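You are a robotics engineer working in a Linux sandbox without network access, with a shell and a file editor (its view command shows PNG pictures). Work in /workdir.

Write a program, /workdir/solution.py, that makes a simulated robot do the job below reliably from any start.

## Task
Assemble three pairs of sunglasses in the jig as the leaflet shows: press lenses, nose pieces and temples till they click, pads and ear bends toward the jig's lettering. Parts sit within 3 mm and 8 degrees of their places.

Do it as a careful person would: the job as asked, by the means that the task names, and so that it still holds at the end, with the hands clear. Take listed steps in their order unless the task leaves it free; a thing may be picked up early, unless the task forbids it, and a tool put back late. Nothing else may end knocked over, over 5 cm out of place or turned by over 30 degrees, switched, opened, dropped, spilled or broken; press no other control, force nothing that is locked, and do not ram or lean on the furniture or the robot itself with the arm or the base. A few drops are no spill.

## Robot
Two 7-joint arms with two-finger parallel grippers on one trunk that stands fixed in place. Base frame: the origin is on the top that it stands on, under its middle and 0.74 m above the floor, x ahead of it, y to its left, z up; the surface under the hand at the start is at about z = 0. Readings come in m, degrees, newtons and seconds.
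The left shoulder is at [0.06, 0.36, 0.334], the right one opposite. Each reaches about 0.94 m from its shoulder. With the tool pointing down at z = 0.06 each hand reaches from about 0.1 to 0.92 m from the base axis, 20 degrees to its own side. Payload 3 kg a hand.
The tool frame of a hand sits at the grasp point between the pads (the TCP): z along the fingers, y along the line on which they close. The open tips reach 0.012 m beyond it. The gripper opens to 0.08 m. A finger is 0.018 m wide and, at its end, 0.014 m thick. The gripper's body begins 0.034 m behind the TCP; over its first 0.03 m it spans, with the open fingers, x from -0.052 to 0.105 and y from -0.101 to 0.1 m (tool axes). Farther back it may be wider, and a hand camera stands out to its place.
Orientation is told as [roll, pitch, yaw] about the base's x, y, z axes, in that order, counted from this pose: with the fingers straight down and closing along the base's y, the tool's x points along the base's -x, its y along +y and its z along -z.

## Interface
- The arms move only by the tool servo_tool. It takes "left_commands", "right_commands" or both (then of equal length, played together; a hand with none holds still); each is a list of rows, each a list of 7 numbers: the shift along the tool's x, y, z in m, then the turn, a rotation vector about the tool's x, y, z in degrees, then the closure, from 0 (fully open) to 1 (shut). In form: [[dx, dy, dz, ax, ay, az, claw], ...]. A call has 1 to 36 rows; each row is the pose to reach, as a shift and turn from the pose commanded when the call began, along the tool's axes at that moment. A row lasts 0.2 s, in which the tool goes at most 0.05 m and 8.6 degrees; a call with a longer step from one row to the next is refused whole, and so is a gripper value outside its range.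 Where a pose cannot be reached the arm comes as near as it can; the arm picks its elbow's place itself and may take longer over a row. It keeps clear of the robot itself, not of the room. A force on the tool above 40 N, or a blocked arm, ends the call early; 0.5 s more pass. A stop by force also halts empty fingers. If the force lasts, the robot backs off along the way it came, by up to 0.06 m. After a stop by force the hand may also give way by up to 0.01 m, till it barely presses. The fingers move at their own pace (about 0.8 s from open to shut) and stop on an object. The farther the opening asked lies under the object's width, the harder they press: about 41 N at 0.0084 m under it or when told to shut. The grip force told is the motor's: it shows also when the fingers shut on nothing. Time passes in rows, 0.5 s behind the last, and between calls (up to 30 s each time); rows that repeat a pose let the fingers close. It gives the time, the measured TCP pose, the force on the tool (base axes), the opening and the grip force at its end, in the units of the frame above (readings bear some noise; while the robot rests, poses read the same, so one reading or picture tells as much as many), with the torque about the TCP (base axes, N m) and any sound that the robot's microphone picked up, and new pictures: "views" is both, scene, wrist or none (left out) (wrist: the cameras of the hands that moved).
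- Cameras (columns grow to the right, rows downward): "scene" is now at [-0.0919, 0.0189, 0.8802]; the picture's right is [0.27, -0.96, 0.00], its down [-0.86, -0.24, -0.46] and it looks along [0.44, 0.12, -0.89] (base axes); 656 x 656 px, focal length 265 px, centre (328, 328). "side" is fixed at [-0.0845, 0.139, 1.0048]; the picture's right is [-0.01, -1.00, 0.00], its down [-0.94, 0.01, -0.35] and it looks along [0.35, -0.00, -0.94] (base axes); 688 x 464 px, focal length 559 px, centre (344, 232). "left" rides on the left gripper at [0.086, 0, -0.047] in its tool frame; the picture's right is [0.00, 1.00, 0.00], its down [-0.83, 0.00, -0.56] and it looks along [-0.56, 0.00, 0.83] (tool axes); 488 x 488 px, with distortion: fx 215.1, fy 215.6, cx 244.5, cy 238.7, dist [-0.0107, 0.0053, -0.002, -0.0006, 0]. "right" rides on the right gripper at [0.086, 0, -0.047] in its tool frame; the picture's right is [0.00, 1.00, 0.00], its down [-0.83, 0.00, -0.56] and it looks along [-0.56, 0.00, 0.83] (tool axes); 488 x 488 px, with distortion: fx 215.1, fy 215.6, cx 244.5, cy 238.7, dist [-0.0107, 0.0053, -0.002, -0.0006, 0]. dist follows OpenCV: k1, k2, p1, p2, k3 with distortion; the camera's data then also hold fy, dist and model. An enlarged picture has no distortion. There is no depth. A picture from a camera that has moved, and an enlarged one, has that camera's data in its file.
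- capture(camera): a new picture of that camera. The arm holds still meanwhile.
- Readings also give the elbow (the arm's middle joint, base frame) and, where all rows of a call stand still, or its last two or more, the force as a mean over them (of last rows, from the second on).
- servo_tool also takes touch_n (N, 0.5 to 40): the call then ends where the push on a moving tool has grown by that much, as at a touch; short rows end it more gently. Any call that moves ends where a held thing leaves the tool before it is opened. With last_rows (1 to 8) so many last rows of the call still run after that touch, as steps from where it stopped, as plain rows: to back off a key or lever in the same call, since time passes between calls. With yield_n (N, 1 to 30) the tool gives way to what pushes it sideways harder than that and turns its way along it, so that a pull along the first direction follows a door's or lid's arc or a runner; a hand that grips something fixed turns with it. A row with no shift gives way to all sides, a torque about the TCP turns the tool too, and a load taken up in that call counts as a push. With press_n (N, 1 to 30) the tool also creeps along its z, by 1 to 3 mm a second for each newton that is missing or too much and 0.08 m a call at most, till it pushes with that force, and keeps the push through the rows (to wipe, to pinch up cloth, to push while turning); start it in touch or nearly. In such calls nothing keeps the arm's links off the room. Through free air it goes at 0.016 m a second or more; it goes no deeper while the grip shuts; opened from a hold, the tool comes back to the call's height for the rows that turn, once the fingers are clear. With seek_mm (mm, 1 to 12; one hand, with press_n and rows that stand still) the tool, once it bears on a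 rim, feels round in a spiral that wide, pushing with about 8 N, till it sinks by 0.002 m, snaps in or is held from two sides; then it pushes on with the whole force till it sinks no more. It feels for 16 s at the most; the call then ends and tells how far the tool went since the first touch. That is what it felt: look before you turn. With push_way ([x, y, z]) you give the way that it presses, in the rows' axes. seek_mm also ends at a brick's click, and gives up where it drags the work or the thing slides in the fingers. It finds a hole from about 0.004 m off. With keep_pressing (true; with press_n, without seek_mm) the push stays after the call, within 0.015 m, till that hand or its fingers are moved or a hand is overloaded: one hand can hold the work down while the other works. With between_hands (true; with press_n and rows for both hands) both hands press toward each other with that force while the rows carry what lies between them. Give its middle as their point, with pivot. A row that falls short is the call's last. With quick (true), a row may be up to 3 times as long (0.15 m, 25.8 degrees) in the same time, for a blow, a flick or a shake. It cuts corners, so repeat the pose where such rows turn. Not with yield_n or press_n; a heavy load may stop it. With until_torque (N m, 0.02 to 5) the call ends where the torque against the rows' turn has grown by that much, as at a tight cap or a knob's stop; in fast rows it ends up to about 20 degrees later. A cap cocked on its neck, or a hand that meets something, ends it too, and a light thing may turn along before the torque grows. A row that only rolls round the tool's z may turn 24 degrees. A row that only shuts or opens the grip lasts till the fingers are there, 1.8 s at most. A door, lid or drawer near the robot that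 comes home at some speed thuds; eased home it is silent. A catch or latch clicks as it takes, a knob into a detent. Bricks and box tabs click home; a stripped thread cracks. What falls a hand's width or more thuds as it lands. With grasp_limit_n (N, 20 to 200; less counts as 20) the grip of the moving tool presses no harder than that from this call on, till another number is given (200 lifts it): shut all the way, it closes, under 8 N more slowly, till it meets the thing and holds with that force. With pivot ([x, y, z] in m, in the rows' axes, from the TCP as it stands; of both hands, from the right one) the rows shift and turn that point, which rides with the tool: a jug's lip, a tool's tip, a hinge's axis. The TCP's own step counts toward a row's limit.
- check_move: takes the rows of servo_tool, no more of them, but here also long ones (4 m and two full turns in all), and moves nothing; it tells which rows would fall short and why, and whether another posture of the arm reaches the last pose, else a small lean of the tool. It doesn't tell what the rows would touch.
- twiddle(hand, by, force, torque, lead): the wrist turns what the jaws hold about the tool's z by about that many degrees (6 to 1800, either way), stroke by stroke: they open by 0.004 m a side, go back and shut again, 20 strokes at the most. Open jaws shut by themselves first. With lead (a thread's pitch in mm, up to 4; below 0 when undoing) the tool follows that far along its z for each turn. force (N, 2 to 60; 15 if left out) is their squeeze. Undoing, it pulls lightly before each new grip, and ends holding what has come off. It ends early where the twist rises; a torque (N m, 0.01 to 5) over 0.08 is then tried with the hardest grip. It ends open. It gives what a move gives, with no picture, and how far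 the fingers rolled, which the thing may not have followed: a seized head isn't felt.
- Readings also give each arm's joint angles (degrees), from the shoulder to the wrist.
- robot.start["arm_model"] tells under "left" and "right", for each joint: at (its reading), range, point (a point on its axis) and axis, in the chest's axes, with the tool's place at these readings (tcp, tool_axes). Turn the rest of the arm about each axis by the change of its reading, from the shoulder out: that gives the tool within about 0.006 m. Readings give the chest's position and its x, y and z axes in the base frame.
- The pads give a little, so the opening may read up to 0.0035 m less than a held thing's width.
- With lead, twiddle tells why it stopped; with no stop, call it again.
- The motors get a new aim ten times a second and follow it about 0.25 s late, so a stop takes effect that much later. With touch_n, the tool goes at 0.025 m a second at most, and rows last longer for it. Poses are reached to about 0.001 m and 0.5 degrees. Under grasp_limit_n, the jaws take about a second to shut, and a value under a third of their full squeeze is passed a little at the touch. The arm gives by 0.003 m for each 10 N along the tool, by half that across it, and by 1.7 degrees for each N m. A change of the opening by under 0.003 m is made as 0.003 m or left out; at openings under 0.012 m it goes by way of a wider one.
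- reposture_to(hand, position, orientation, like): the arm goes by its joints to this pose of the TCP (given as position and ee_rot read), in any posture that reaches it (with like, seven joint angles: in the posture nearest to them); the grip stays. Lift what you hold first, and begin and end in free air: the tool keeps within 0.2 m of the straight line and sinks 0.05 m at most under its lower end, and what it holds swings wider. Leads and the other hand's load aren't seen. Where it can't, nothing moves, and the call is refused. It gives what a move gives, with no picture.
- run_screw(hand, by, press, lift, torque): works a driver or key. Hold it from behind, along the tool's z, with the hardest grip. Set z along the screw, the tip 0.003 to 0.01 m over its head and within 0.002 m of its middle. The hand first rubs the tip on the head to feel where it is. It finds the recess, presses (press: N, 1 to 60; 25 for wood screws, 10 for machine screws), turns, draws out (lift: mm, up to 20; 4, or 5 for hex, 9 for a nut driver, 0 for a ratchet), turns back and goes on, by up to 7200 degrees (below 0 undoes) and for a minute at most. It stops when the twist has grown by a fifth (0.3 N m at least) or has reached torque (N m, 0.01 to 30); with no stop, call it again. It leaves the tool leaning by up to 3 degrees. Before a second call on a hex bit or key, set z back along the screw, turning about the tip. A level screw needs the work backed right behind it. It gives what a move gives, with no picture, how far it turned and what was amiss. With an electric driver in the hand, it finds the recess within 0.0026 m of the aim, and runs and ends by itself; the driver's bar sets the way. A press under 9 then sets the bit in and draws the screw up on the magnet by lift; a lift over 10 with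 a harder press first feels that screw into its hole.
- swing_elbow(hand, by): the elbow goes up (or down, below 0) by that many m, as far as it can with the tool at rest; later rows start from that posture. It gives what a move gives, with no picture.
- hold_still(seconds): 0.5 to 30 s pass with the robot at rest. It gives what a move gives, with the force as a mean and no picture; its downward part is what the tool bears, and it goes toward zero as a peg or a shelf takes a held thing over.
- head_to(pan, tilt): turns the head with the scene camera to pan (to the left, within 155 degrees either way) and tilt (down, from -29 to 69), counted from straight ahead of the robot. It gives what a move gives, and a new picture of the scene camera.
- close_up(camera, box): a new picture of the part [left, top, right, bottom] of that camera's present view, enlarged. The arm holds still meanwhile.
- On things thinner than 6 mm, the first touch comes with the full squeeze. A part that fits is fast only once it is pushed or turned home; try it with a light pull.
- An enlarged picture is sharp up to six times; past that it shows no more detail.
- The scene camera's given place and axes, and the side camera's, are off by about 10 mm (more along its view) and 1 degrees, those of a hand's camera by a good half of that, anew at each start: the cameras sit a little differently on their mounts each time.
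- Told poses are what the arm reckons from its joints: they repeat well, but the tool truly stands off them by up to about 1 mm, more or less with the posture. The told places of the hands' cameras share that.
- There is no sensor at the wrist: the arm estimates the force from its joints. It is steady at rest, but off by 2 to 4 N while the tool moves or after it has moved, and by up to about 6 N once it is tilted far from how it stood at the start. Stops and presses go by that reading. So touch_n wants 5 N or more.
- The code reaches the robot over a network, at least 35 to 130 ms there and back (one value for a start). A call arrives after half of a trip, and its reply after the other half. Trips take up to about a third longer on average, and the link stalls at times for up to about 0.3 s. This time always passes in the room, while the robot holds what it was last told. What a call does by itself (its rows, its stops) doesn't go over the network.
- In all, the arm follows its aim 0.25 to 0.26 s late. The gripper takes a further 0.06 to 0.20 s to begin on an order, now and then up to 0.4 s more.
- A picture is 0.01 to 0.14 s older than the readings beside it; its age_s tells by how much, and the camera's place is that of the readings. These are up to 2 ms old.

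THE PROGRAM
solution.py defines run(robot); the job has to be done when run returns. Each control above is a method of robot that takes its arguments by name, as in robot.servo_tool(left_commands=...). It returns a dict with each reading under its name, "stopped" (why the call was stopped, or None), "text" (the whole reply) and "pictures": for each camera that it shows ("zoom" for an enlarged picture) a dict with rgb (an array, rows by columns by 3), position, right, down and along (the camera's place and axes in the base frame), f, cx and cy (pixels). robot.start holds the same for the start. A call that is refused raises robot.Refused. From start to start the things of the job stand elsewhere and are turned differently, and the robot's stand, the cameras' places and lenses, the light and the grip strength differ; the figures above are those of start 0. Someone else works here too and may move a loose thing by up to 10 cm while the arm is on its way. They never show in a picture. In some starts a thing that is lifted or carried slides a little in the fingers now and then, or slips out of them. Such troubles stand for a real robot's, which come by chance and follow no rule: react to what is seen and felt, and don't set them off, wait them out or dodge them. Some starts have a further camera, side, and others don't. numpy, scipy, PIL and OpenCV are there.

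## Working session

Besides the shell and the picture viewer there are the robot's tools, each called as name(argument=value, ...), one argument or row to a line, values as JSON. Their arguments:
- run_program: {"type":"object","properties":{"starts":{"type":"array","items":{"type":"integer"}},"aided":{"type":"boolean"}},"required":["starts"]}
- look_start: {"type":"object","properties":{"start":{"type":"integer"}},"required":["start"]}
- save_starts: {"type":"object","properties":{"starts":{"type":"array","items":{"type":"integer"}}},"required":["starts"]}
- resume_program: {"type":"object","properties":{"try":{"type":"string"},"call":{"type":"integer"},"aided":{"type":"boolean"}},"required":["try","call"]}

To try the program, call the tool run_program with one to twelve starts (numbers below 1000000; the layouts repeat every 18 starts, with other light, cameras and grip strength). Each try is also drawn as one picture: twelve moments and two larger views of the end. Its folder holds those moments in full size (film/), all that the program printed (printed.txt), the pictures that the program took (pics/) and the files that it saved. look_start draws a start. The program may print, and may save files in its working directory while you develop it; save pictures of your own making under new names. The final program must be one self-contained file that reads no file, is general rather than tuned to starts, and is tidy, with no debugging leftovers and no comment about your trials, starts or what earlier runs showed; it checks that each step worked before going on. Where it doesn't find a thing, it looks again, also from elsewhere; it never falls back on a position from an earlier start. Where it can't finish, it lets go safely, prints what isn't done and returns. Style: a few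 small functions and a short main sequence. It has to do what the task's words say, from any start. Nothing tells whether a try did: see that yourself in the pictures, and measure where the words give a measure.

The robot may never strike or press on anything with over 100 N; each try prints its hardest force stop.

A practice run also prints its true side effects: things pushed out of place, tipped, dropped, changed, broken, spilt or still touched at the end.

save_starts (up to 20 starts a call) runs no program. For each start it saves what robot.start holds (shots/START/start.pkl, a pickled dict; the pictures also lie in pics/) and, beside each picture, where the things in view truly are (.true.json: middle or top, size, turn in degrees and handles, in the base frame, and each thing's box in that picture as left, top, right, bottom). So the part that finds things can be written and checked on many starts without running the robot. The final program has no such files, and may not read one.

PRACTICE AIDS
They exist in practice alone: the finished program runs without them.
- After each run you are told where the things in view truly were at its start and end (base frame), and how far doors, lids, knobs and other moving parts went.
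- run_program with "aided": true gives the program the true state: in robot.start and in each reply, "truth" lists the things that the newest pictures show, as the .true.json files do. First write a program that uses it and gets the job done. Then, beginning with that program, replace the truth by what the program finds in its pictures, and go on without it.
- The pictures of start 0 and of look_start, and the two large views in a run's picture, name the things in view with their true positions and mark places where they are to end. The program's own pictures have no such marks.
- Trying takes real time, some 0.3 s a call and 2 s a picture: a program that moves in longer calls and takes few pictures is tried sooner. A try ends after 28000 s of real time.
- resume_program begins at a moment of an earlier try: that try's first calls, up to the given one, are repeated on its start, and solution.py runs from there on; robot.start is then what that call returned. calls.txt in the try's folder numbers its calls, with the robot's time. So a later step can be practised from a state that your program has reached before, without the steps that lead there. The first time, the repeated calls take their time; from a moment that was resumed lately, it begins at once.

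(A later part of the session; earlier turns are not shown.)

```bash
cd /workdir && sed -n 148,192p src/80_job.py; cat src/40_parts.py; cat dev/hooks.py
```

```text
    part.pose = poses[int(marks[1] > 1.15 * marks[0])]
    arm.grip = arm.grip._replace(pose=inv(part.pose) @ arm.pose)


def line_up(cell, goal):
    """Measures the held part, and the jig or a lens's front, from above a goal. Returns the goal as found.

    A temple is also seen from the side."""
    arm, part, others = cell.arm, cell.arm.held, []
    fronts = [(front.kind.shape, front.pose) for front in cell.parts if front.seat and front.kind in FRONT.values()
              and part.kind in LENS.values() and norm(place(front.pose - goal)) < 40]
    picture = arm.snap(place(goal), 115, [*cell.blockers(), (part.kind.shape, part.pose)])
    error = seeming_shift(*[*fronts, (JIG, cell.jig)][0], picture)
    if part.stands():
        others.append(cell.glance(place(part.pose), 115, arm.pose[:3, 1]))
        others[0].camera = error @ inv(seeming_shift(JIG, cell.jig, others[0])) @ others[0].camera
    if not arm.grip.rough:
        measure_hold(arm, others)
    return error @ goal


def check_side(cell):
    """Holds a lens edge-on before the parked hand's camera, where its bow tells which way up it is."""
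    arm, other, lens = cell.arm, cell.other(cell.arm), cell.arm.held
    shown = frame(place(other.pose @ other.camera)) @ turn('yz', 29, -45 * np.sign(other.base[1])) @ shift(400)
    poses = [pose for pose in shown @ yaws(90) @ arm.grip.pose if abs(pose[:3, 1] @ shown[:3, 0]) < .5]
    offer = cheapest([(reach_estimate(arm, pose), (pose, pose, arm.joints)) for pose in poses], cell.room(arm).posture)
    if not offer:
        raise Mishap(f'a {lens.kind.name} cannot be shown to the camera')
    cell.go(offer[1])
    bows = []
    for tilt in turns('y', range(-9, 10, 3)):
        arm.glide(shown @ tilt @ inv(shown) @ offer[1].pose)
        picture = other.snap(lens.middle(), 40, [arm.outline()])
        pose = fit(lens.kind.shape, lens.pose, [picture], (1.5, 1.5, 1.5, 2, 2, 1, 0), .25)
        bows.append(bow(picture, frame(place(pose), shown[:3, :3]), .75 * arm.width / 2))
    lens.may_have_tumbled = False
    arm.grip = arm.grip._replace(pose=lens.kind.flips[int(min(bows)[1] < 0)] @ arm.grip.pose)
    lens.pose = arm.pose @ inv(arm.grip.pose)


def meeting(cell, second):
    """Stops high above the table at which the idle hand comes to a second grip on the held part."""
    arms, grips = (cell.arm, cell.other(cell.arm)), np.array([cell.arm.grip.pose, second.pose])
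    rooms = [cell.room(arm, cell.arm.held) for arm in arms]
# ---------------------------------------------------------------- the parts and their grips

Grip = namedtuple('Grip', 'pose opening width cost rough', defaults=[False])
Seat = namedtuple('Seat', 'kind colour place')
TILTS = range(-40, 41, 10)


def tip_drop(tilt):
    """How far the rounded fingertips reach below the middle of the pads when the hand leans."""
    sine, cosine = np.sin(np.radians(abs(tilt))), np.cos(np.radians(tilt))
    return max(x * sine + z * cosine for x, z in ((5.5, 9), (7.9, 7.6), (8.8, 5.7)))


def grips(tips, opening, width, cost=0, tilts=TILTS):
    """Grips that close along the y of a frame, with the fingertips just down to its origin."""
    return [Grip(tips @ shift(z=tip_drop(tilt)) @ turn('y', tilt) @ turn('z', flip) @ DOWN @ shift(z=-3),
                 opening, width, cost + abs(tilt) / 40) for tilt in tilts for flip in (0, 180)]


def yaws(step, stop=360, rest=np.eye(4)):
    return list(turns('z', range(0, stop, step)) @ rest)


def tilted(attitudes, tilts, asides):
    """Four groups of attitudes that are tilted, toward the four sides."""
    return [[turn('yz', tilt, way + aside) @ turn('z', -way - aside) @ attitude
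             for tilt, aside, attitude in product(tilts, asides, attitudes)] for way in range(0, 360, 90)]


@dataclass(eq=False)
class Kind:
    """A sort of part."""
    name: str
    count: int
    shape: Shape
    tint: tuple
    attitudes: list                 # groups of ways in which it may lie
    grips: list
    twins: tuple = (np.eye(4),)     # turns that leave it the same
    flips: tuple = (np.eye(4),)     # turns that only leave it looking the same
    rests: tuple = (np.eye(4),)     # how it can be laid down
    leans: tuple = (0,)             # how far from level it may come to its seat
    grain: float = .45              # mm a pixel for fitting
    sure: float = .27               # the merit from which a sighting counts
    force: float = 22               # of the grip
    slack: float = 3                # how far above a grip the fingers may stop
    gap: float = 3.5                # how far above its seat it may touch

    def __post_init__(self):
        self.cloud = self.shape.cloud(2)
        self.hull = self.cloud[ConvexHull(self.cloud).vertices]
        self.box = np.array([[self.cloud.min(0), self.cloud.max(0)]])


class Part:
    def __init__(self, kind, pose, merit):
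        self.kind, self.pose, self.merit, self.seat, self.tries = kind, pose, merit, None, 0
        self.may_have_tumbled = True

    def middle(self):
        return apply(self.pose, self.kind.shape.middle)[0]

    def cloud(self):
        return apply(self.pose, self.kind.cloud)

    def stands(self):
        return np.ptp(self.cloud()[:, 2]) > 125

    def is_doubtful(self):
        """A part that has defied several tries may be a mistaken sighting."""
        return not self.seat and self.tries % 5 == 4

    def may_be_flipped(self):
        return self.may_have_tumbled and self.kind in LENS.values()

    def rough_grips(self):
        """Grips across the part as it lies, from all sides. They serve to move it but may let it turn."""
        found = []
        for yaw in yaws(10, 180):
            points = apply(inv(yaw), self.cloud())
            sides = [points[np.abs(points[:, 1] - end(points[:, 1])) < .7] for end in (np.min, np.max)]
            a, b = (side.mean(0) for side in sides)
            if (np.abs(b - a) < (13, 60, 5)).all() and np.ptp(np.vstack(sides)[:, 0]) < 45:
                for depth in (.3, 1, 3):
                    tips = inv(self.pose) @ yaw @ shift(*(a + b) / 2) @ shift(z=-abs(b[2] - a[2]) / 2 - depth)
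                    found += grips(tips, b[1] - a[1] + 9, b[1] - a[1], 4 + abs(b[0] - a[0]) / 8 - depth / 4,
                                   (-54, -46, -35, -24, -12, 0, 12, 24, 35, 46, 54))
        return [grip._replace(rough=True) for grip in found]


def front_kind(colour, tint):
    lens = LENSES[colour]
    bridge = 23.2 if colour == 'black' else 27.5
    choices = grips(shift(z=1.2), 52, bridge) + grips(shift(z=2.8), 52, bridge, 1.5)
    for side in (-1, 1):
        choices += grips(shift(0, 33 * side, 1.5) @ turn('z', 90), 2 * lens[0] + 18, 2 * lens[0] + 7, 2.5)
        choices += grips(shift(8, 67 * side, 6) @ turn('z', 90), 24, 12, 3.5)
        inner, outer = (oval(0, 33 * side, 1.2, *lens, offset, 12) for offset in (-1.3, 4))
        for a, b in zip(inner, outer):
            if abs(a[0]) > 1:
                heading = np.degrees(np.arctan2(a[0] - b[0], b[1] - a[1]))
                choices += grips(frame((a + b) / 2) @ turn('z', heading), 15, 5, 4, range(-40, 41, 20))
    choices += [grip._replace(pose=shift(z=6.4) @ turn('x', 180) @ grip.pose) for grip in choices if grip.width > 20]
    rests = [np.eye(4), turn('yx', 11, 180)]
    return Kind(f'{colour} front', 1, front_shape(lens), tint, [yaws(5, rest=rest) for rest in rests], choices,
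                rests=rests, gap=2.5)


def lens_kind(colour, name, tint):
    half_x, half_y, _ = LENSES[colour]
    choices = grips(shift(z=-.5), 2 * half_y + 12, 2 * half_y - 1, 2)
    for aside, height, cost in ((0, -.5, 0), (0, .6, 3), (-4, .3, 4), (4, .3, 4)):
        choices += grips(shift(0, aside, height) @ turn('z', 90), 2 * half_x + 12, 2 * half_x - 1, cost)
    flat, flips = yaws(180 if half_x == half_y else 30, 180), [np.eye(4), shift(z=2) @ turn('x', 180)]
    return Kind(f'{name} lens', 2, lens_shape(LENSES[colour]), tint, [flat, *tilted(flat, (30, 55), (-30, 0, 30))], choices,
                twins=yaws(20 if half_x == half_y else 180), flips=flips, rests=flips, leans=(0, -6, 6),
                sure=.36, slack=1.5, gap=7)


def nose_kind():
    choices, flips = [], [np.eye(4), turn('x', 180)]
    for side in (-1, 1):
        across = turn('z', -17.6 * side) @ shift(-8, -4.05 * side)
        choices += grips(across @ shift(z=-2.8), 30, 19) + grips(across, 26, 19, 1.5)
    sideways = turn('zx', -17.6, 90)
    attitudes = [yaws(15), yaws(15, rest=sideways) + yaws(20, rest=turn('y', -90)), *tilted(yaws(15), [30], [0])]
    return Kind('nose piece', 3, nose_shape(), ((.25, .02, -.01), (.35, .08, .08)), attitudes, choices,
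                flips=flips, rests=[*flips, *sideways @ flips], grain=.23, sure=.24)


def temple_kind(colour, tint):
    choices = [grip for x, z, cost in ((-4, 94, 0), (-8, 101, .5), (-12.5, 107, 1))
               for grip in grips(shift(x, 0, z), 22, 4.5, cost, range(-50, 51, 10))]
    rests = [turn('x', 90), turn('x', -90)]
    for rest, (z, width, cost) in product(rests, ((80, 6.2, 4), (62, 6.9, 4.5), (44, 8, 5))):
        choices += grips(shift(z=z) @ inv(rest) @ shift(z=-1.4) @ turn('z', 90), 20, width, cost)
    return Kind(f'{colour} temple', 2, temple_shape(), tint, [yaws(4, rest=rest) for rest in rests], choices,
                rests=[*rests, *turns('y', (-60, 60))], sure=.2, force=200, gap=4)


FRONT = {'cream': front_kind('cream', ((-.08, .08, -.16), (.4, .1, .1))),
         'red': front_kind('red', ((-1.1, 1.05, -.08), (.5, .35, .2))),
         'black': front_kind('black', ((-1.6, .1, -.1), (.5, .2, .2)))}
TEMPLE = {'cream': temple_kind('cream', ((-.25, .12, -.2), (.4, .08, .09))),
          'red': temple_kind('red', ((-1.2, .95, -.22), (.5, .35, .22))),
          'black': temple_kind('black', ((-1.55, .2, -.25), (.5, .18, .25)))}
LENS = {'cream': lens_kind('cream', 'blue', ((-.8, -.25, .7), (.45, .3, .35))),
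        'red': lens_kind('red', 'brown', ((-1.15, .5, -.55), (.45, .2, .28))),
        'black': lens_kind('black', 'green', ((-1, -.45, -.4), (.45, .25, .25)))}
NOSE = nose_kind()
KINDS = [*FRONT.values(), *LENS.values(), NOSE, *TEMPLE.values()]
STEPS = [[Seat(FRONT[c], c, (row, 0, 13)) for c, row in ROWS.items()],
         [Seat(LENS[c], c, (row, y, 15.6)) for c, row in ROWS.items() for y in (-33, 33)],
         [Seat(NOSE, c, (row + 8, 0, 23.8)) for c, row in ROWS.items()],
         [Seat(TEMPLE[c], c, (row + 8, y, 25.4)) for c, row in ROWS.items() for y in (-66.5, 66.5)]]


def merit(kind, pose, pictures):
    """From 0 to 1, how well the pictures show a part of this kind at a pose."""
    marks = []
    for picture in pictures:
        colours = skin_colours(kind.shape, pose, picture)
        suits = likeness(colours, picture.grey, kind.tint).sum() / max(len(colours), 10)
        marks.append(support(kind.shape, pose, picture, max(kind.grain, .35)) * suits ** .5)
    return np.prod(marks) ** (1 / len(marks))


def sightings(kind, pictures, point, reach, count, guesses=()):
    """The likeliest parts of a kind within reach of a point, the best first."""
    shape, seeds, found = kind.shape, [(pose, pictures) for pose in guesses], []
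    for picture, attitudes in product(pictures, kind.attitudes):
        rough = matches(shape, kind.tint, attitudes, picture, np.r_[point[:2], 14], reach, 4 * kind.grain)
        views = sorted(pictures, key=lambda other: other is not picture)
        seeds += [(pose, views) for pose in rough[:count + 6] if picture.shows(apply(pose, shape.middle))[0]][:count]
    for (pose, views), tilt in product(seeds, (1.5, 15)):
        if likeness(skin_colours(shape, pose, views[0]), views[0].grey, kind.tint).sum() > 10:
            pose = fit(shape, pose, views, (2, 2, 2, tilt, tilt, 8, 7), max(kind.grain, .35))
            way_up = guesses[0][:3, 2] if guesses else UP
            pose = max(pose @ kind.flips, key=lambda flipped: flipped[:3, 2] @ way_up)
            lies_flat = np.abs(pose[2, :3]).max() > .998
            found.append(Part(kind, pose, merit(kind, pose, pictures) * (1 if lies_flat else .92)))
    return sorted(found, key=lambda part: -part.merit)



# ================================================================ DEV HOOKS
import os, pickle, time, traceback, sys
np.set_printoptions(suppress=True, linewidth=200, precision=1)
_G = dict(n=0, t=0, pic=0, truth=None, quiet=0, cell=None)
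def say(*a):
    with open('log.txt', 'a') as f: f.write('%4d %5.0f %4.0f ' % (_G['n'], _G['t'], time.process_time()) + ' '.join(str(x) for x in a) + '\n')
def _show(T): return '%s%s' % (place(T).round(1), Rotation.from_matrix(T[:3, :3]).as_euler('xyz', degrees=True).round(1))
def _rel(T):
    c = _G['cell']; return _show(T if c is None or c.jig is None else inv(c.jig) @ T)
class _Proxy:
    def __init__(s, r): s.r, s.start, s.Refused = r, r.start, r.Refused
    def __getattr__(s, name):
        def call(**kw):
            try: r = getattr(s.r, name)(**kw)
            except s.r.Refused as e:
                _G['n'] += 1; say('   REFUSED', name, str(e)[:200], {k: np.round(v, 3) for k, v in kw.items() if k in ('position', 'like')}); raise
            _G['n'] += 1; _G['t'] = r.get('t', _G['t'])
            if r.get('truth') is not None: _G['truth'] = r['truth']
            if name != 'close_up':
                h = kw.get('hand') or ('left' if 'left_commands' in kw else 'right')
                extra = [l for l in r['text'].split('\n') if l and not l.startswith(('left_', 'right_', 't:', 'chest', 'head', 'truth', 'left joints', 'right joints', 'stopped in', 'stops so'))]
                say('   .', name[:5], h[0], {k: v for k, v in kw.items() if k.endswith('_n') or k.endswith('_mm')} or '', np.array(r[h + '_position']) * 1e3, np.array(r[h + '_ee_rot']).round().astype(int),
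                    'F', np.array(r[h + '_contact_force']).round().astype(int), 'w%.1f' % (r[h + '_gripper_width'] * 1e3), 'q%s' % np.array(r[h + '_joint angles']).round().astype(int) if name[0] == 'r' else '',
                    ' | '.join(extra)[:200], ('STOP ' + r['stopped'][-110:]) if r['stopped'] else '')
            return r
        return call
def _wrap(owner, name, after=None, before=None):
    f = getattr(owner, name) if owner else globals()[name]
    def g(*a, **k):
        if before: before(*a, **k)
        r = f(*a, **k)
        if after: after(r, *a, **k)
        return r
    setattr(owner, name, g) if owner else globals().__setitem__(name, g)
def _snapped(P, arm, *a, **k):
    _G['pic'] += 1; P.id = _G['pic']; os.makedirs('p', exist_ok=True)
    pickle.dump(dict(png=cv2.imencode('.jpg', P.image[:, :, ::-1], [1, 96])[1], camera=P.camera, focal=P.focal, centre=P.centre, grey=P.grey, tool=arm.pose, hand=arm.name,
                     blockers=[(s.triangles, T) for s, T in P.blockers], truth=_G['truth']), open('p/%d.pkl' % P.id, 'wb'))
    say('   pic', P.id, arm.name[0])
def _name(shape):
    return next((k.name for k in KINDS if k.shape is shape), 'JIG' if shape is JIG else 'STATION' if shape is STATION else 'SHEET' if shape is SHEET else 'fingers')
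def _fitted(T, shape, guess, pictures, *a, **k):
    with open('fits.pkl', 'ab') as f: pickle.dump((_name(shape), [p.id for p in pictures], guess, T, a), f)
    if not _G['quiet']: say('  fit', _name(shape), [p.id for p in pictures], _rel(T), 'd', twist(inv(guess) @ T), 'sup %.2f' % support(shape, T, pictures[0], .45))
def _true(part):
    key = part.kind.name.replace(' front', ' sunglass').replace(' temple', ' click')
    T = [t for t in _G['truth'] or [] if key in t['name']]
    if not T: return ''
    t = min(T, key=lambda t: norm(np.array(t['centre']) * 1e3 - part.middle()))
    return 'TRUE d%s tilt %s' % (part.middle() - np.array(t['centre']) * 1e3, t['tilt'])
def _hush(*a, **k): _G['quiet'] += 1
def _sighted(found, kind, pictures, *a, **k):
    _G['quiet'] -= 1
    with open('sight.pkl', 'ab') as f: pickle.dump((kind.name, [p.id for p in pictures], [(p.merit, p.pose) for p in found]), f)
    if found and (found[0].merit > .1 or len(pictures) > 1):
        say('  sight', kind.name, [p.id for p in pictures], ' '.join('%.2f' % p.merit for p in found), _rel(found[0].pose), _true(found[0]))
def _planned(k, move):
    say(' plan', move.kind.name, k and '%s cost %.1f open %d%s pick %s' % (k.stop.arm.name, k.grip.cost, k.grip.opening, ' rough' * k.grip.rough, _rel(k.stop.pose @ DOWN)))
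def _state(cell, seat):
    say('WORK', seat.kind.name, seat.colour, seat.place)
    os.makedirs('s', exist_ok=True)
    pickle.dump(dict(jig=cell.jig, leaflet=cell.leaflet, arm=cell.arm and cell.arm.name, arms=[(a.mount, a.grey, a.claw, a.aim, a.joints) for a in cell.arms], pic=_G['pic'], n=_G['n'],
                     parts=[(p.kind.name, p.pose, p.merit, p.seat and (p.seat.colour, p.seat.place), p.tries) for p in cell.parts], tumbled=[p.may_have_tumbled for p in cell.parts]), open('s/%d.pkl' % _G['n'], 'wb'))
_wrap(None, 'silhouette', lambda r, p, *a: setattr(r, 'id', p.id)); _wrap(Arm, 'snap', _snapped); _wrap(None, 'fit', _fitted); _wrap(None, 'sightings', _sighted, _hush); _wrap(Move, 'pick', _planned); _wrap(None, 'work_on', None, _state)
_wrap(Cell, '__init__', lambda r, c, *a: _G.update(cell=c))
_wrap(Cell, 'calibrate', lambda r, c, arm: say('CALIB', arm.name, twist(arm.mount).round(2).tolist(), _show(c.jig), arm.grey))
_wrap(Cell, 'read_rack', lambda r, c: say('RACK', [(p.kind.name[:3], round(float(p.merit), 2)) for p in c.parts]))
_wrap(Cell, 'search', lambda r, c, *a: say('SEARCHED missing', [k.name for k in c.missing()]))
_wrap(None, 'measure_hold', lambda r, arm, *a: say(' HOLD', arm.held.kind.name, twist(inv(_G['g0']) @ arm.grip.pose)), lambda arm, *a: _G.update(g0=arm.grip.pose))
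_wrap(Arm, 'lower', lambda r, arm, goal: arm.held and say(' GAP', arm.held.kind.name, '%.1f' % (r - 2)))
_wrap(None, 'press_home', lambda r, c, part, *a: say(' PRESSED', part.kind.name, r))
_wrap(None, 'insert', lambda r, c, part, *a: say('DONE', part.kind.name, _rel(part.pose)))
_wrap(None, 'nudge', None, lambda c, part: say(' ASIDE', 'NUDGE'))
_wrap(None, 'set_aside', None, lambda c, part: say(' ASIDE', part.kind.name))
_wrap(None, 'hand_over', lambda r, c, g: say(' PASSED', twist(inv(g.pose) @ c.arm.grip.pose), 'w', c.arm.width), lambda c, g: say(' ASIDE', 'RELAY'))
_wrap(None, 'bow', lambda r, *a: say('  bow', np.round(r, 2).tolist()))
_wrap(None, 'check_side', lambda r, c: say(' ASIDE', 'side %s' % ('flipped' if (inv(_G['g1']) @ c.arm.grip.pose)[2, 2] < 0 else 'same')), lambda c: _G.update(g1=c.arm.grip.pose))
_wrap(None, 'set_on', None, lambda c, way, gap: say('  put', _rel(way.stop.pose @ DOWN), 'goal', _rel(way.goal)))
def print(*a): say('PRINT', *a); a[0].startswith('Trying') or sys.stdout.write(' '.join(map(str, a))[:90] + '\n')
def _modes(mode):
    """practice faults: flip = lenses put upside down, dropX = parts let fall while carried, tossX = the same from a steeply leaning hand"""
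    R = np.random.default_rng(_G['start']); all_steps = list(STEPS); dropped = Counter()
    if mode == 'flip':
        STEPS[:] = all_steps[:2]
        def spoil(cell, seats):
            for kind in LENS.values() if seats is all_steps[1] else []:
                try:
                    part = max(loose(cell, kind), key=lambda p: p.pose[2, 2]); say('WORK spoil', kind.name)
                    measure(cell, part); m = move_aside(cell, part); down = m.goals[:, 2, 2] < 0
                    m = Move(cell, part, m.goals[down][:12], turns('y', [0]), m.costs[:1, down][:, :12]); m.may_pass = lambda: True
                    m.second_grips = None; gs = [g._replace(pose=kind.flips[1] @ g.pose) for g in kind.grips if g.cost < 1.2]
                    m.seconds = cache(lambda arm: sorted([(6 + c + w.grip.cost, w) for c, w in filter(None, [m.way(arm, g, arm.parked) for g in gs])], key=first))
                    if not (k := m.pick()): continue
                    take(cell, part, k); stop = deliver(m, 8); let_go(cell.arm, stop)
                    part.pose = shift(z=1) @ part.pose @ kind.flips[1]; part.may_have_tumbled = True; part.tries = -2
                except Mishap as e: say('PRINT spoil', e); recover(cell, e)
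        _wrap(None, 'do_step', None, spoil)
    if mode[:4] in ('drop', 'toss'):
        k = 'FLNT'.index(mode[4]); STEPS[:] = [all_steps[i] for i in sorted({0, k})]
        def drop(cell, way, gap):
            arm = cell.arm; part = arm.held; stop = way.stop
            if gap < 8 and part.kind in [s.kind for s in all_steps[k]] and dropped[part.kind] < (3 if k == 2 else 1) and sum(dropped.values()) < 3:
                dropped[part.kind] += 1; blend = R.uniform(0, 1)
                joints = arm.joints + blend * (stop.joints - arm.joints); pose = arm.chain.forward(joints[None])[0][0]
                pose = shift(z=25) @ pose @ turn('y', R.uniform(-25, 25)); joints = arm.chain.solve(pose, joints[None])[0][0]
                if mode[:4] == 'toss':
                    tries = [frame(place(cell.jig) + (R.uniform(-190, -150), R.uniform(-80, 80), 95)) @ yaw @ turn('y', -80) @ DOWN for yaw in yaws(20)]
                    room = cell.room(arm); tries = [t for t in tries if room.around_hand(t[None])[0] > 10]
                    offer = cheapest([(0, (t, t, arm.joints)) for t in tries], room.posture)
                    if offer: pose, joints = offer[1].pose, offer[1].joints
                cell.go(Stop(arm, pose, pose, joints)); say('PRINT DROP', part.kind.name)
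                arm.robot.servo_tool(**{arm.name + '_commands': [[0] * 6 + [max(0, 1 - (arm.width + 25) / 80)]] * 3}); arm.play([arm.aim] * 6)
        _wrap(None, 'set_on', None, drop)
def _which(robot):
    """the start's number, by its saved first picture"""
    best = (9, 0)
    for n in dict(l.split() for l in open('/workdir/tmp/modes.txt')):
        S = pickle.load(open(f'/workdir/shots/{n}/start.pkl', 'rb'))
        best = min(best, (sum(np.abs(np.subtract(S['pictures'][c]['position'], robot.start['pictures'][c]['position'])).sum() for c in ('left', 'right', 'scene')), int(n)))
    return best[1] if best[0] < .001 else 0
_run = run
def run(robot):
    proxy = _Proxy(robot); _G['start'] = _which(robot)
    _modes(dict(l.split() for l in open('/workdir/tmp/modes.txt')).get(str(_G['start']), ''))
    if os.path.exists('/workdir/tmp/resume.txt'):
        folder, n = open('/workdir/tmp/resume.txt').read().split()
        S = pickle.load(open(f'/workdir/runs/{folder}/s/{n}.pkl', 'rb')); first = pickle.load(open(f'/workdir/runs/{folder}/start.pkl', 'rb'))
        _G.update(n=S['n'], pic=S['pic']); proxy.start = first
        def prepare(c):
            c.leaflet = S['leaflet']; c.set_jig(S['jig']); c.arm = next((a for a in c.arms if a.name == S['arm']), None)
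            for a, (a.mount, a.grey, a.claw, a.aim, _) in zip(c.arms, S['arms']): a.read(robot.start)
            for name, pose, m, seat, tries in S['parts']:
                p = Part(next(k for k in KINDS if k.name == name), pose, m); p.tries = tries; p.may_have_tumbled = S.get('tumbled', [0] * 99)[len(c.parts)]; c.parts.append(p)
                p.seat = seat and next(s for step in STEPS for s in step if s.kind is p.kind and (s.colour, s.place[1]) == (seat[0], seat[1][1]))
        Cell.prepare = prepare
    else:
        pickle.dump(dict(robot.start), open('start.pkl', 'wb'))
    try: _run(proxy)
    except Exception:
        say(traceback.format_exc()); sys.stdout.write(traceback.format_exc()[-600:])
    say('END')
```

```bash
cd /workdir && cat src/10_geometry.py; cat dev/sum.sh dev/lg.sh; cat tmp/why.py; cat dev/tools.py; cat tmp/v.py
```

```text
"""Assemble three pairs of sunglasses in the jig.

Lengths are in mm, angles in degrees, and poses are 4x4 matrices in the base frame.
"""
from collections import Counter, namedtuple
from contextlib import suppress
from dataclasses import dataclass
from functools import cache
from itertools import islice, product
from operator import itemgetter

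import cv2
import numpy as np
from scipy import fft
from scipy.optimize import least_squares
from scipy.spatial import ConvexHull, KDTree
from scipy.spatial.transform import Rotation

inv, norm, first = np.linalg.inv, np.linalg.norm, itemgetter(0)
rng = np.random.default_rng(0)


# ---------------------------------------------------------------- poses

def frame(place=(0, 0, 0), axes=np.eye(3)):
    pose = np.zeros(np.shape(place)[:-1] + (4, 4))
    pose[..., :3, :3], pose[..., :3, 3], pose[..., 3, 3] = axes, place, 1
    return pose


def shift(x=0, y=0, z=0):
    return frame((x, y, z))


def turn(axes, *angles):
    return frame(axes=Rotation.from_euler(axes, np.squeeze(angles), degrees=True).as_matrix())


def turns(axis, angles):
    return np.array([turn(axis, angle) for angle in angles])


def twist(pose):
    """A pose as six numbers: its shift and its rotation vector."""
    angles = Rotation.from_matrix(pose[..., :3, :3]).as_rotvec(degrees=True)
    return np.concatenate([pose[..., :3, 3], angles], -1)


def untwist(six):
    six = np.array(six, float)
    return frame(six[..., :3], Rotation.from_rotvec(six[..., 3:], degrees=True).as_matrix())


def apply(pose, points):
    return np.atleast_2d(points) @ np.swapaxes(pose[..., :3, :3], -1, -2) + pose[..., None, :3, 3]


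def unit(vectors):
    return vectors / (norm(vectors, axis=-1, keepdims=True) + 1e-12)


def place(pose):
    return pose[..., :3, 3]


def angle(a, b):
    return np.degrees(np.arccos(np.clip(unit(a) @ unit(b), -1, 1)))


def lowest(poses, points):
    return (poses[..., 2, :3] @ points.T).min(-1) + poses[..., 2, 3]


def level(pose, height):
    """A pose with its tilt taken out, at a height."""
    return shift(*place(pose)[:2], height) @ turn('z', np.degrees(np.arctan2(pose[1, 0], pose[0, 0])))


def roll_pitch_yaw(pose):
    (ahead, _, _), (_, cosine, sine), (drop, _, _) = (inv(level(pose, 0)) @ pose)[:3, :3]
    return np.degrees(np.arctan2((-sine, -drop, pose[1, 0]), (cosine, ahead, pose[0, 0])))


UP, DOWN = np.array([0, 0, 1]), turn('y', 180)


#!/bin/bash
# sum.sh RUN [FROM [TO]]: one-line-per-job summary
awk -v a=${2:-0} -v b=${3:-99999} '$1+0>=a && $1+0<=b' /workdir/runs/$1/log.txt | python3 -c "
import sys,re
o=''
for l in sys.stdin:
    w=l.split(None,3)
    if len(w)<4: continue
    t=w[3].strip()
    if t.startswith('WORK'): o+='\n%s %s:'%(w[0],' '.join(t.split()[1:3]))
    elif t.startswith('plan'):
        m=re.search(r'(left|right) cost (\S+)',t); o+=' '+(m[1][0].upper()+m[2] if m else 'noplan')
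    elif t.startswith('ASIDE'): o+=' aside(%s)'%t[6:]
    elif t.startswith('GAP'): o+=' g'+t.split()[-1]
    elif t.startswith('PRESSED'): o+=' P'+t.split()[-1][0]
    elif t.startswith('DONE'): o+=' ok'
    elif t.startswith('PRINT'): o+=' [%s]'%t[6:].replace('Trying again: ','')[:55]
    elif t.startswith('SEARCHED'): o+=' S'+t[17:]
    elif t.startswith('REFUSED'): o+=' REF'
    elif 'STOP' in t and ('40 N' in t or 'block' in t or 'force' in t and 'touch' not in t): o+=' !%s'%w[0]
    elif t.startswith('Traceback'): o+=' CRASH'
import os
L=o.split('\n')
if not os.environ.get('ALL'): L=[l for l in L if not re.fullmatch(r'\d+ [a-z ]+: [LR][\d.]+ g-?[\d.]+( PT)? ok',l)]
print('\n'.join(L))"
#!/bin/bash
# lg.sh RUN FROM TO [all]: the log between two call numbers
awk -v a=$2 -v b=$3 '$1+0>=a && $1+0<=b' /workdir/runs/$1/log.txt | if [ -n "$4" ]; then cat; else grep -v '   \. \|   pic'; fi | cut -c1-5,16-${W:-170} | sed 's/  */ /g'
import sys; sys.path.insert(0,'/workdir/dev')
from tools import *
def why(room,pose,hand,load,jb):
    points = room.points[norm(room.points[:, :2] - place(pose)[:2], axis=1) < 240]
    sn = clearance(pose[None], hand, points, 4)[0]
    if sn<.2: return 'snug%.1f'%sn
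    line = frame(np.outer(np.arange(8, 210, 8), UP)) @ pose
    overhead = points[points[:, 2] > max(35, place(pose)[2] - 20)]
    r = np.minimum(clearance(line, hand, points), clearance(line@load[1], load[0], overhead))
    free = (np.minimum.accumulate(r) > .2) & (np.minimum(r, clearance(line@load[1], load[0], points)) > 5)
    h = np.nonzero(free[4:])[0] + 4
    if not len(h): return 'line'
    ch=room.arm.chain; hover=line[h[0]]
    high=ch.postures(hover)
    if not len(high): return 'noIK'
    low,us=ch.solve(pose,high)
    if not us.any(): return 'noIKlow'
    rm=room.around_arm(np.vstack([high,low])).reshape(2,-1).min(0)
    o=room.posture(pose,hover,jb)
    if o: return 'OK%.1f'%o[0]
    return 'post '+' '.join('r%d/j%d/q%d'%(a,b,c) for a,b,c,u in zip(rm,np.abs(high-low).max(1),low[:,2],us) if u)
def table(c,part,pose=None,rough=False,arms=None,only=None):
    pose=part.pose if pose is None else pose; k=part.kind
    for a in arms or c.arms:
        room=c.room(a,part); C=Counter(); ex={}
        for i,(tw,g) in enumerate([*product(k.twins,k.grips),*product([np.eye(4)],part.rough_grips() if rough else [])]):
            T=pose@tw@g.pose
            if T[2,2]<-.55 and abs(T[2,1])<.6:
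                w=why(room,T,hand_boxes(g.width,g.opening),(k.box,inv(g.pose)),a.joints); key=w[:4].rstrip('0123456789.-'); C[key]+=1; ex.setdefault(key,[]).append((w,int(angle(-T[:3,2],UP)),round(float(g.cost),1)))
        print(a.name,dict(C)); 
        for key in ex:
            if key in('OK','post'): print('   ',ex[key][:6])
            if key=='snug': print('   best snug',max(ex[key],key=lambda e:float(e[0][4:])))
def first_state(r):
    ns=sorted(int(f.split('/')[-1][:-4]) for f in glob.glob(rundir(r)+'/s/*.pkl')); c=state(r,ns[0])
    for b in c.arms: b.joints,b.pose,b.width=b.parked,b.parking,30
    return c
def near(c,x,y): return min(c.parts,key=lambda p:norm(place(inv(c.jig)@p.pose)[:2]-(x,y)))
if __name__=='__main__':
    r,x,y=sys.argv[1],float(sys.argv[2]),float(sys.argv[3]); c=first_state(r); p=near(c,x,y)
    print(p.kind.name,show(p.pose),'%.2f'%p.merit); table(c,p,rough=len(sys.argv)>4)
import sys; sys.path.insert(0,'/workdir/dev')
import pickle,time,glob,numpy as np,cv2
import sol; from sol import *
import data; from data import mont
np.set_printoptions(suppress=True,linewidth=170,precision=2)
def told(p): 
    u,_,vt=np.linalg.svd(np.array([p['right'],p['down'],p['along']]).T); return frame(np.array(p['position'])*1e3,u@vt)
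def pic(l,e=np.eye(4)):
    p=l['pic']; return Picture(p['rgb'],told(p)@e,p['f'],np.array([p['cx'],p['cy']])-.5)
def draw(P,items,sc=1,count=1500):
    im=cv2.resize(P.image,None,fx=sc,fy=sc,interpolation=cv2.INTER_CUBIC if sc>=1 else cv2.INTER_AREA)
    for it in items:
        shape,pose=it[:2]; col=it[2] if len(it)>2 else (0,255,255)
        pts,_=seen_outline(shape,pose,P,count); q=np.round((P.project(apply(pose,pts))+.5)*sc-.5).astype(int)
        im[q[:,1],q[:,0]]=col
    return im
def show(T): return '%s %s'%(place(T).round(1),Rotation.from_matrix(T[:3,:3]).as_euler('xyz',degrees=True).round(1))
def stations(s,D=None):
    M=pickle.load(open('/workdir/tmp/M.pkl','rb')); D=D or data.load(s); out=[]
    for dy in(-330,-110,110,330):
        ls=[l for l in D if l['tag']==f'tile{dy}']
        if ls:
            P=stitch([pic(l,M[s,ls[0]['hand']][0]) for l in ls]); P.tool=ls[0]['T']; out.append(P)
    return out
def ortho(P,x0,x1,y0,y1,z,res,o=(0,0),step=20):
    gx=np.arange(x1,x0,-res)-res/2; gy=np.arange(y1,y0,-res)-res/2
    X=np.stack([*np.meshgrid(gx+o[0],gy+o[1],indexing='ij'),np.full((len(gx),len(gy)),z)],-1)
    im=cv2.remap(P.image,P.project(X).astype(np.float32),None,cv2.INTER_LINEAR); ov=im.copy()
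    if not step: return im
    for x in range(int(np.ceil(x0/step))*step,int(x1)+1,step): t=int((x1-x)/res); cv2.line(ov,(0,t),(9999,t),(0,255,255)); cv2.putText(im,str(x),(0,t-1),0,.35,(255,255,255))
    for y in range(int(np.ceil(y0/step))*step,int(y1)+1,step): t=int((y1-y)/res); cv2.line(ov,(t,0),(t,9999),(0,255,255)); cv2.putText(im,str(y),(t+1,10),0,.35,(255,255,255))
    return cv2.addWeighted(im,.8,ov,.2,0)
def stitch(tiles):
    """One picture from enlarged parts of the same view."""
    focal = tiles[0].focal
    boxes = [(-.5 - tile.centre, np.array(tile.image.shape[1::-1]) - .5 - tile.centre) for tile in tiles]
    corners = np.array([np.array(pair) * focal / tile.focal for pair, tile in zip(boxes, tiles)])
    centre, size = -corners[:, 0].min(0) - .5, np.ptp(corners, axis=(0, 1)).round().astype(int)
    image = np.zeros((size[1], size[0], 3), np.uint8)
    for tile in tiles:
        scale = focal / tile.focal
        mapping = np.c_[np.eye(2) * scale, centre - tile.centre * scale]
        cv2.warpAffine(tile.image, mapping, tuple(size), image, borderMode=cv2.BORDER_TRANSPARENT)
    return Picture(image, tiles[0].camera, focal, centre, tiles[0].grey, tiles[0].blockers)



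# ---- replay of logged runs
class _Rob:
    def __init__(s,start): s.start=start
def rundir(r): return glob.glob(f'/workdir/runs/{r}*')[0] if '/' not in r else r
def state(r,n=None):
    d=rundir(r); ns=sorted(int(f.split('/')[-1][:-4]) for f in glob.glob(d+'/s/*.pkl')); n=max(k for k in ns if n is None or k<=n)
    S=pickle.load(open(f'{d}/s/{n}.pkl','rb')); c=Cell(_Rob(pickle.load(open(d+'/start.pkl','rb')))); c.leaflet=S.get('leaflet',shift(160)); c.set_jig(S['jig'])
    c.arm=next((a for a in c.arms if a.name==S['arm']),None)
    for a,(a.mount,a.grey,a.claw,a.aim,a.joints) in zip(c.arms,S['arms']): a.pose=a.aim
    for name,pose,m,seat,tries in S['parts']:
        p=Part(KIND[name],pose,m); p.tries=tries; c.parts.append(p)
        p.seat=seat and next(s for step in STEPS for s in step if s.kind is p.kind and (s.colour,s.place[1])==(seat[0],seat[1][1]))
    return c
KIND={k.name:k for k in KINDS}
def lpic(r,i):
    D=pickle.load(open(f'{rundir(r)}/p/{i}.pkl','rb')); bl=[]
    for t,T in D['blockers']: s=Shape.__new__(Shape); s.triangles=t; bl.append((s,T))
    P=Picture(np.ascontiguousarray(cv2.imdecode(D['png'],1)[:,:,::-1]),D['camera'],D['focal'],D['centre'],D['grey'],bl); P.tool=D['tool']; P.hand=D['hand']; P.truth=D['truth']; P.id=i; return P
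def stream(f):
    out=[]
    try:
        with open(f,'rb') as h:
            while True: out.append(pickle.load(h))
    except (EOFError,FileNotFoundError): return out
def annotated(r,i,sc=1):
    P=lpic(r,i); d=rundir(r); items=[]
    for name,ids,g,T,a in stream(d+'/fits.pkl'):
        if i in ids and (name in KIND or name=='JIG'): items.append((KIND[name].shape if name in KIND else JIG,T))
    S=[(KIND[name].shape,f[0][1]) for name,ids,f in stream(d+'/sight.pkl') if i in ids and f and f[0][0]>.1]
    if any(i in ids for _,ids,_ in stream(d+'/sight.pkl')): items=S
    return draw(P,items,sc,300)
import sys; sys.path.insert(0,'/workdir/dev')
from tools import *
r=sys.argv[1]; ids=list(map(int,sys.argv[2:])); sc=1 if len(ids)<=6 else .7
mont([annotated(r,i,sc) for i in ids],min(len(ids),3 if len(ids)<=6 else 4),labels=ids)
```

```bash
cd /workdir && ls runs | tail -14; cat tmp/modes.txt; dev/sum.sh 033_start36; echo; dev/sum.sh 033_start38
```

```text
031_start39
032_start0
033_start36
033_start37
033_start38
033_start39
033_start40
033_start41
033_start42
033_start44
033_start45
033_start47
033_start49
033_start55
36 flip
38 flip
42 flip
37 dropT
39 dropT
40 tossL
44 tossF
45 tossF
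 S[]
129 cream front: R0.0 [a cream front is no longer where it was.] S[]
143 cream front: R0.0 [a cream front slipped out of the fingers.] S['cream front']
254 red front: R0.0 [the fingers missed a red front.]
271 red front: R0.0 [the fingers missed a red front.]
288 red front: L0.0 [the fingers missed a red front.]
339 red front: R0.5 [the fingers missed a red front.]
354 red front: S['red front'] aside(cream front) L0.5 [the fingers missed a cream front.]
531 spoil blue: R2.0 aside(RELAY) g1.1
574 spoil brown: R2.0 aside(RELAY) g3.6
620 spoil green: L2.0 aside(RELAY) g0.8
662 blue lens: R0.0 aside(side flipped) [a blue lens cannot be set down as it is held.] g-0.1
706 blue lens: L4.2 aside(RELAY) g4.1 !762 PT ok
763 blue lens: R0.0 g5.0 !798 PT ok
799 brown lens: R0.2 aside(side flipped) [a brown lens cannot be set down as it is held.] g0.6
845 brown lens: R4.0 aside(RELAY) g4.6 !896 PT ok
932 green lens: noplan aside(green lens) R2.2 [the fingers missed a green lens.]
947 green lens: R3.0 aside(side flipped) [a green lens cannot be set down as it is held.] !985 g-0.9
1025 green lens: L3.9 aside(RELAY) g4.4 PT ok [All three pairs are assembled.]

 S[]
162 cream front: aside(nose piece) L3.6 [the fingers missed a nose piece.]
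176 cream front: aside(nose piece) L3.8 g0.2
226 black front: aside(nose piece) L4.3 g0.0
284 spoil blue: L2.0 aside(RELAY) g1.1
331 spoil brown: L2.0 aside(RELAY) g1.1
379 spoil green: L2.0 aside(RELAY) g0.1
427 blue lens: L0.0 aside(side flipped) [a blue lens cannot be set down as it is held.] g0.1
475 blue lens: L4.0 aside(RELAY) g3.7 PT ok
555 brown lens: R0.0 aside(side flipped) [a brown lens cannot be set down as it is held.] g0.4
598 brown lens: R4.0 aside(RELAY) g5.2 PT ok
684 green lens: noplan aside(green lens) L4.0 g-1.1
710 green lens: L0.0 aside(side flipped) [a green lens cannot be set down as it is held.] g-0.2
755 green lens: L4.0 aside(RELAY) g5.1 PT ok
808 green lens: L0.0 g4.5 PT ok [All three pairs are assembled.]
```

```bash
cd /workdir && for s in 40 42 47; do echo == $s; dev/sum.sh 033_start$s; done
```

```text
== 40
 S[]
131 cream front: aside(red front) L0.0 g-1.9
158 cream front: R0.0 [a cream front is no longer where it was.] S[]
180 cream front: L0.2 !195 [the fingers missed a cream front.]
229 red front: aside(nose piece) R1.8 g0.2
313 blue lens: R0.0 [DROP blue lens] [a blue lens slipped out of the fingers.] S[]
369 blue lens: R4.5 [the fingers missed a blue lens.]
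388 blue lens: L4.2 [the fingers missed a blue lens.]
407 blue lens: L4.2 [the fingers missed a blue lens.]
421 brown lens: [a brown lens is no longer where it was.] S[]
432 brown lens: R0.0 [DROP brown lens] [a brown lens slipped out of the fingers.] S[]
463 brown lens: noplan aside(blue lens) L4.1 g-1.8
490 brown lens: R0.0 aside(side same) [a brown lens cannot be set down as it is held.] g1.1
572 green lens: L0.0 [DROP green lens] [a green lens slipped out of the fingers.] REF REF S['blue lens']
707 green lens: noplan aside(brown lens) noplan aside(NUDGE) [a brown lens cannot be moved from where it lies.]
720 green lens: noplan aside(green lens) R4.5 g0.5
777 blue lens: S['blue lens'] L0.0 aside(side flipped) [a blue lens cannot be set down as it is held.] g0.1
933 blue lens: L4.1 aside(RELAY) !972 g3.3 PT ok
986 brown lens: noplan aside(brown lens) noplan aside(NUDGE) [a brown lens cannot be moved from where it lies.]
995 brown lens: noplan aside(brown lens) noplan aside(NUDGE) [a brown lens cannot be moved from where it lies.]
1000 brown lens: S[] noplan aside(brown lens) noplan aside(NUDGE) [a brown lens cannot be moved from where it lies.]
1037 green lens: R0.0 aside(side same) [a green lens cannot be set down as it is held.] g-0.9
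1122 brown lens: noplan aside(brown lens) noplan aside(NUDGE) [a brown lens cannot be moved from where it lies.]
1131 brown lens: noplan [a brown lens is no longer where it was.] S[]
1140 brown lens: noplan aside(brown lens) noplan aside(NUDGE) [a brown lens cannot be moved from where it lies.]
1146 brown lens: noplan aside(brown lens) noplan aside(NUDGE) [a brown lens cannot be moved from where it lies.]
1151 brown lens: REF S['brown lens'] noplan aside(brown lens) noplan aside(NUDGE) [a brown lens cannot be moved from where it lies.]
1272 brown lens: noplan aside(brown lens) noplan aside(NUDGE) [a brown lens cannot be moved from where it lies.]
1277 brown lens: noplan aside(brown lens) noplan aside(NUDGE) [a brown lens cannot be moved from where it lies.]
1282 brown lens: noplan aside(brown lens) noplan aside(NUDGE) [a brown lens cannot be moved from where it lies.]
1287 brown lens: noplan aside(brown lens) noplan aside(NUDGE) [a brown lens cannot be moved from where it lies.] [Stopped: gave up on a brown lens.] [Not done: brown lens of the red pair]
== 42
 S[]
189 black front: L0.2 REF g-0.3 ok
234 spoil blue: R2.0 aside(RELAY) g0.6
281 spoil brown: R2.0 aside(RELAY) g2.5
327 spoil green: L2.0 aside(RELAY) [spoil a green lens slipped out of the fingers] S[]
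372 blue lens: [a blue lens is no longer where it was.] S[]
423 blue lens: [a blue lens is no longer where it was.] S[]
437 blue lens: [a blue lens is no longer where it was.] S[]
444 blue lens: [a blue lens is no longer where it was.] S[]
451 brown lens: R0.0 REF aside(side flipped) [a brown lens cannot be set down as it is held.] g0.2
504 brown lens: L3.9 aside(RELAY) [a brown lens slipped out of the fingers.] S[]
568 green lens: R0.8 g6.6 !606 PT ok
607 blue lens: [a blue lens is no longer where it was.] S[]
621 blue lens: R0.0 [a blue lens is no longer where it was.] S[]
636 blue lens: L0.0 aside(side flipped) [a blue lens cannot be set down as it is held.] S[]
676 brown lens: aside(green lens) noplan aside(NUDGE) [a green lens cannot be moved from where it lies.]
686 green lens: [a green lens is no longer where it was.] S[]
702 green lens: noplan aside(nose piece) R4.1 g0.2
729 green lens: noplan aside(green lens) noplan aside(NUDGE)
742 brown lens: L0.0 aside(side flipped) [a brown lens cannot be set down as it is held.] g-0.2
788 brown lens: L3.9 aside(RELAY) g3.0 PT ok
848 green lens: [a green lens is no longer where it was.] S[]
859 green lens: noplan aside(green lens) noplan aside(NUDGE) [a green lens cannot be moved from where it lies.]
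865 green lens: noplan aside(green lens) noplan aside(NUDGE) [a green lens cannot be moved from where it lies.]
874 blue lens: R0.0 [a blue lens slipped out of the fingers.] S[]
920 blue lens: noplan aside(blue lens) R2.0 g-0.0
946 blue lens: R0.0 aside(side same) [a blue lens cannot be set down as it is held.] g0.3
996 green lens: noplan aside(green lens) noplan aside(NUDGE) [a green lens cannot be moved from where it lies.]
1003 green lens: noplan aside(green lens) noplan aside(NUDGE) [a green lens cannot be moved from where it lies.]
1012 green lens: S['green lens'] noplan aside(green lens) L5.5 g0.5
1109 blue lens: R3.2 [a blue lens slipped out of the fingers.] S[]
1132 green lens: R3.2 aside(side same) g4.2 PT ok
1188 blue lens: [a nose piece is no longer where it was.] S['nose piece']
1304 blue lens: noplan aside(blue lens) L4.0 g-0.6
1332 blue lens: R0.5 [the fingers missed a blue lens.]
1352 blue lens: L0.0 [a blue lens slipped out of the fingers.] S['nose piece']
1488 blue lens: noplan aside(blue lens) L4.2 g-1.7 [Stopped: gave up on a blue lens.] [Not done: blue lens of the cream pair]
== 47
 S[]
129 cream front: aside(red front) R0.0 g-0.8 !151
184 red front: aside(nose piece) R0.0 g0.1
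208 red front: R0.0 g1.4 !235 ok
274 blue lens: L0.0 [a blue lens cannot be set down as it is held.] g0.3
331 blue lens: noplan aside(blue lens) noplan aside(NUDGE)
343 blue lens: [a blue lens is no longer where it was.] S[]
350 blue lens: noplan aside(blue lens) L4.6 g0.4
373 brown lens: R0.0 g4.9 !396 PT ok
409 brown lens: R0.0 g4.4 !439 PT ok
478 green lens: L0.0 !498 g4.6 PT ok
513 blue lens: L0.0 aside(side same) [a blue lens cannot be set down as it is held.] g0.2
593 nose piece: R2.0 REF REF REF [the right arm found no way.] g0.5
666 nose piece: noplan aside(nose piece) L4.0 REF REF REF [the left arm found no way.]
693 nose piece: noplan aside(nose piece) L4.7 REF REF REF [the left arm found no way.]
754 nose piece: noplan aside(nose piece) L4.4 [the fingers missed a nose piece.]
771 nose piece: noplan aside(nose piece) L5.2 g2.3
795 nose piece: S[] [a nose piece is no longer where it was.] S[]
822 nose piece: [a nose piece is no longer where it was.] S[]
851 nose piece: [a nose piece is no longer where it was.] S[]
874 nose piece: [a nose piece is no longer where it was.] S[]
882 nose piece: [a nose piece is no longer where it was.] S[]
890 nose piece: [a nose piece is no longer where it was.] S[]
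917 nose piece: [a nose piece is no longer where it was.] S[]
925 nose piece: [a nose piece is no longer where it was.] S[]
933 nose piece: [a nose piece is no longer where it was.] S[]
941 nose piece: [a nose piece is no longer where it was.] S['nose piece']
1099 nose piece: S[] [a nose piece is no longer where it was.] S[]
1190 nose piece: [a nose piece is no longer where it was.] S[]
1217 nose piece: [a nose piece is no longer where it was.] S[] [Stopped: gave up on a nose piece.] [Not done: nose piece of the black pair, cream temple of]
```

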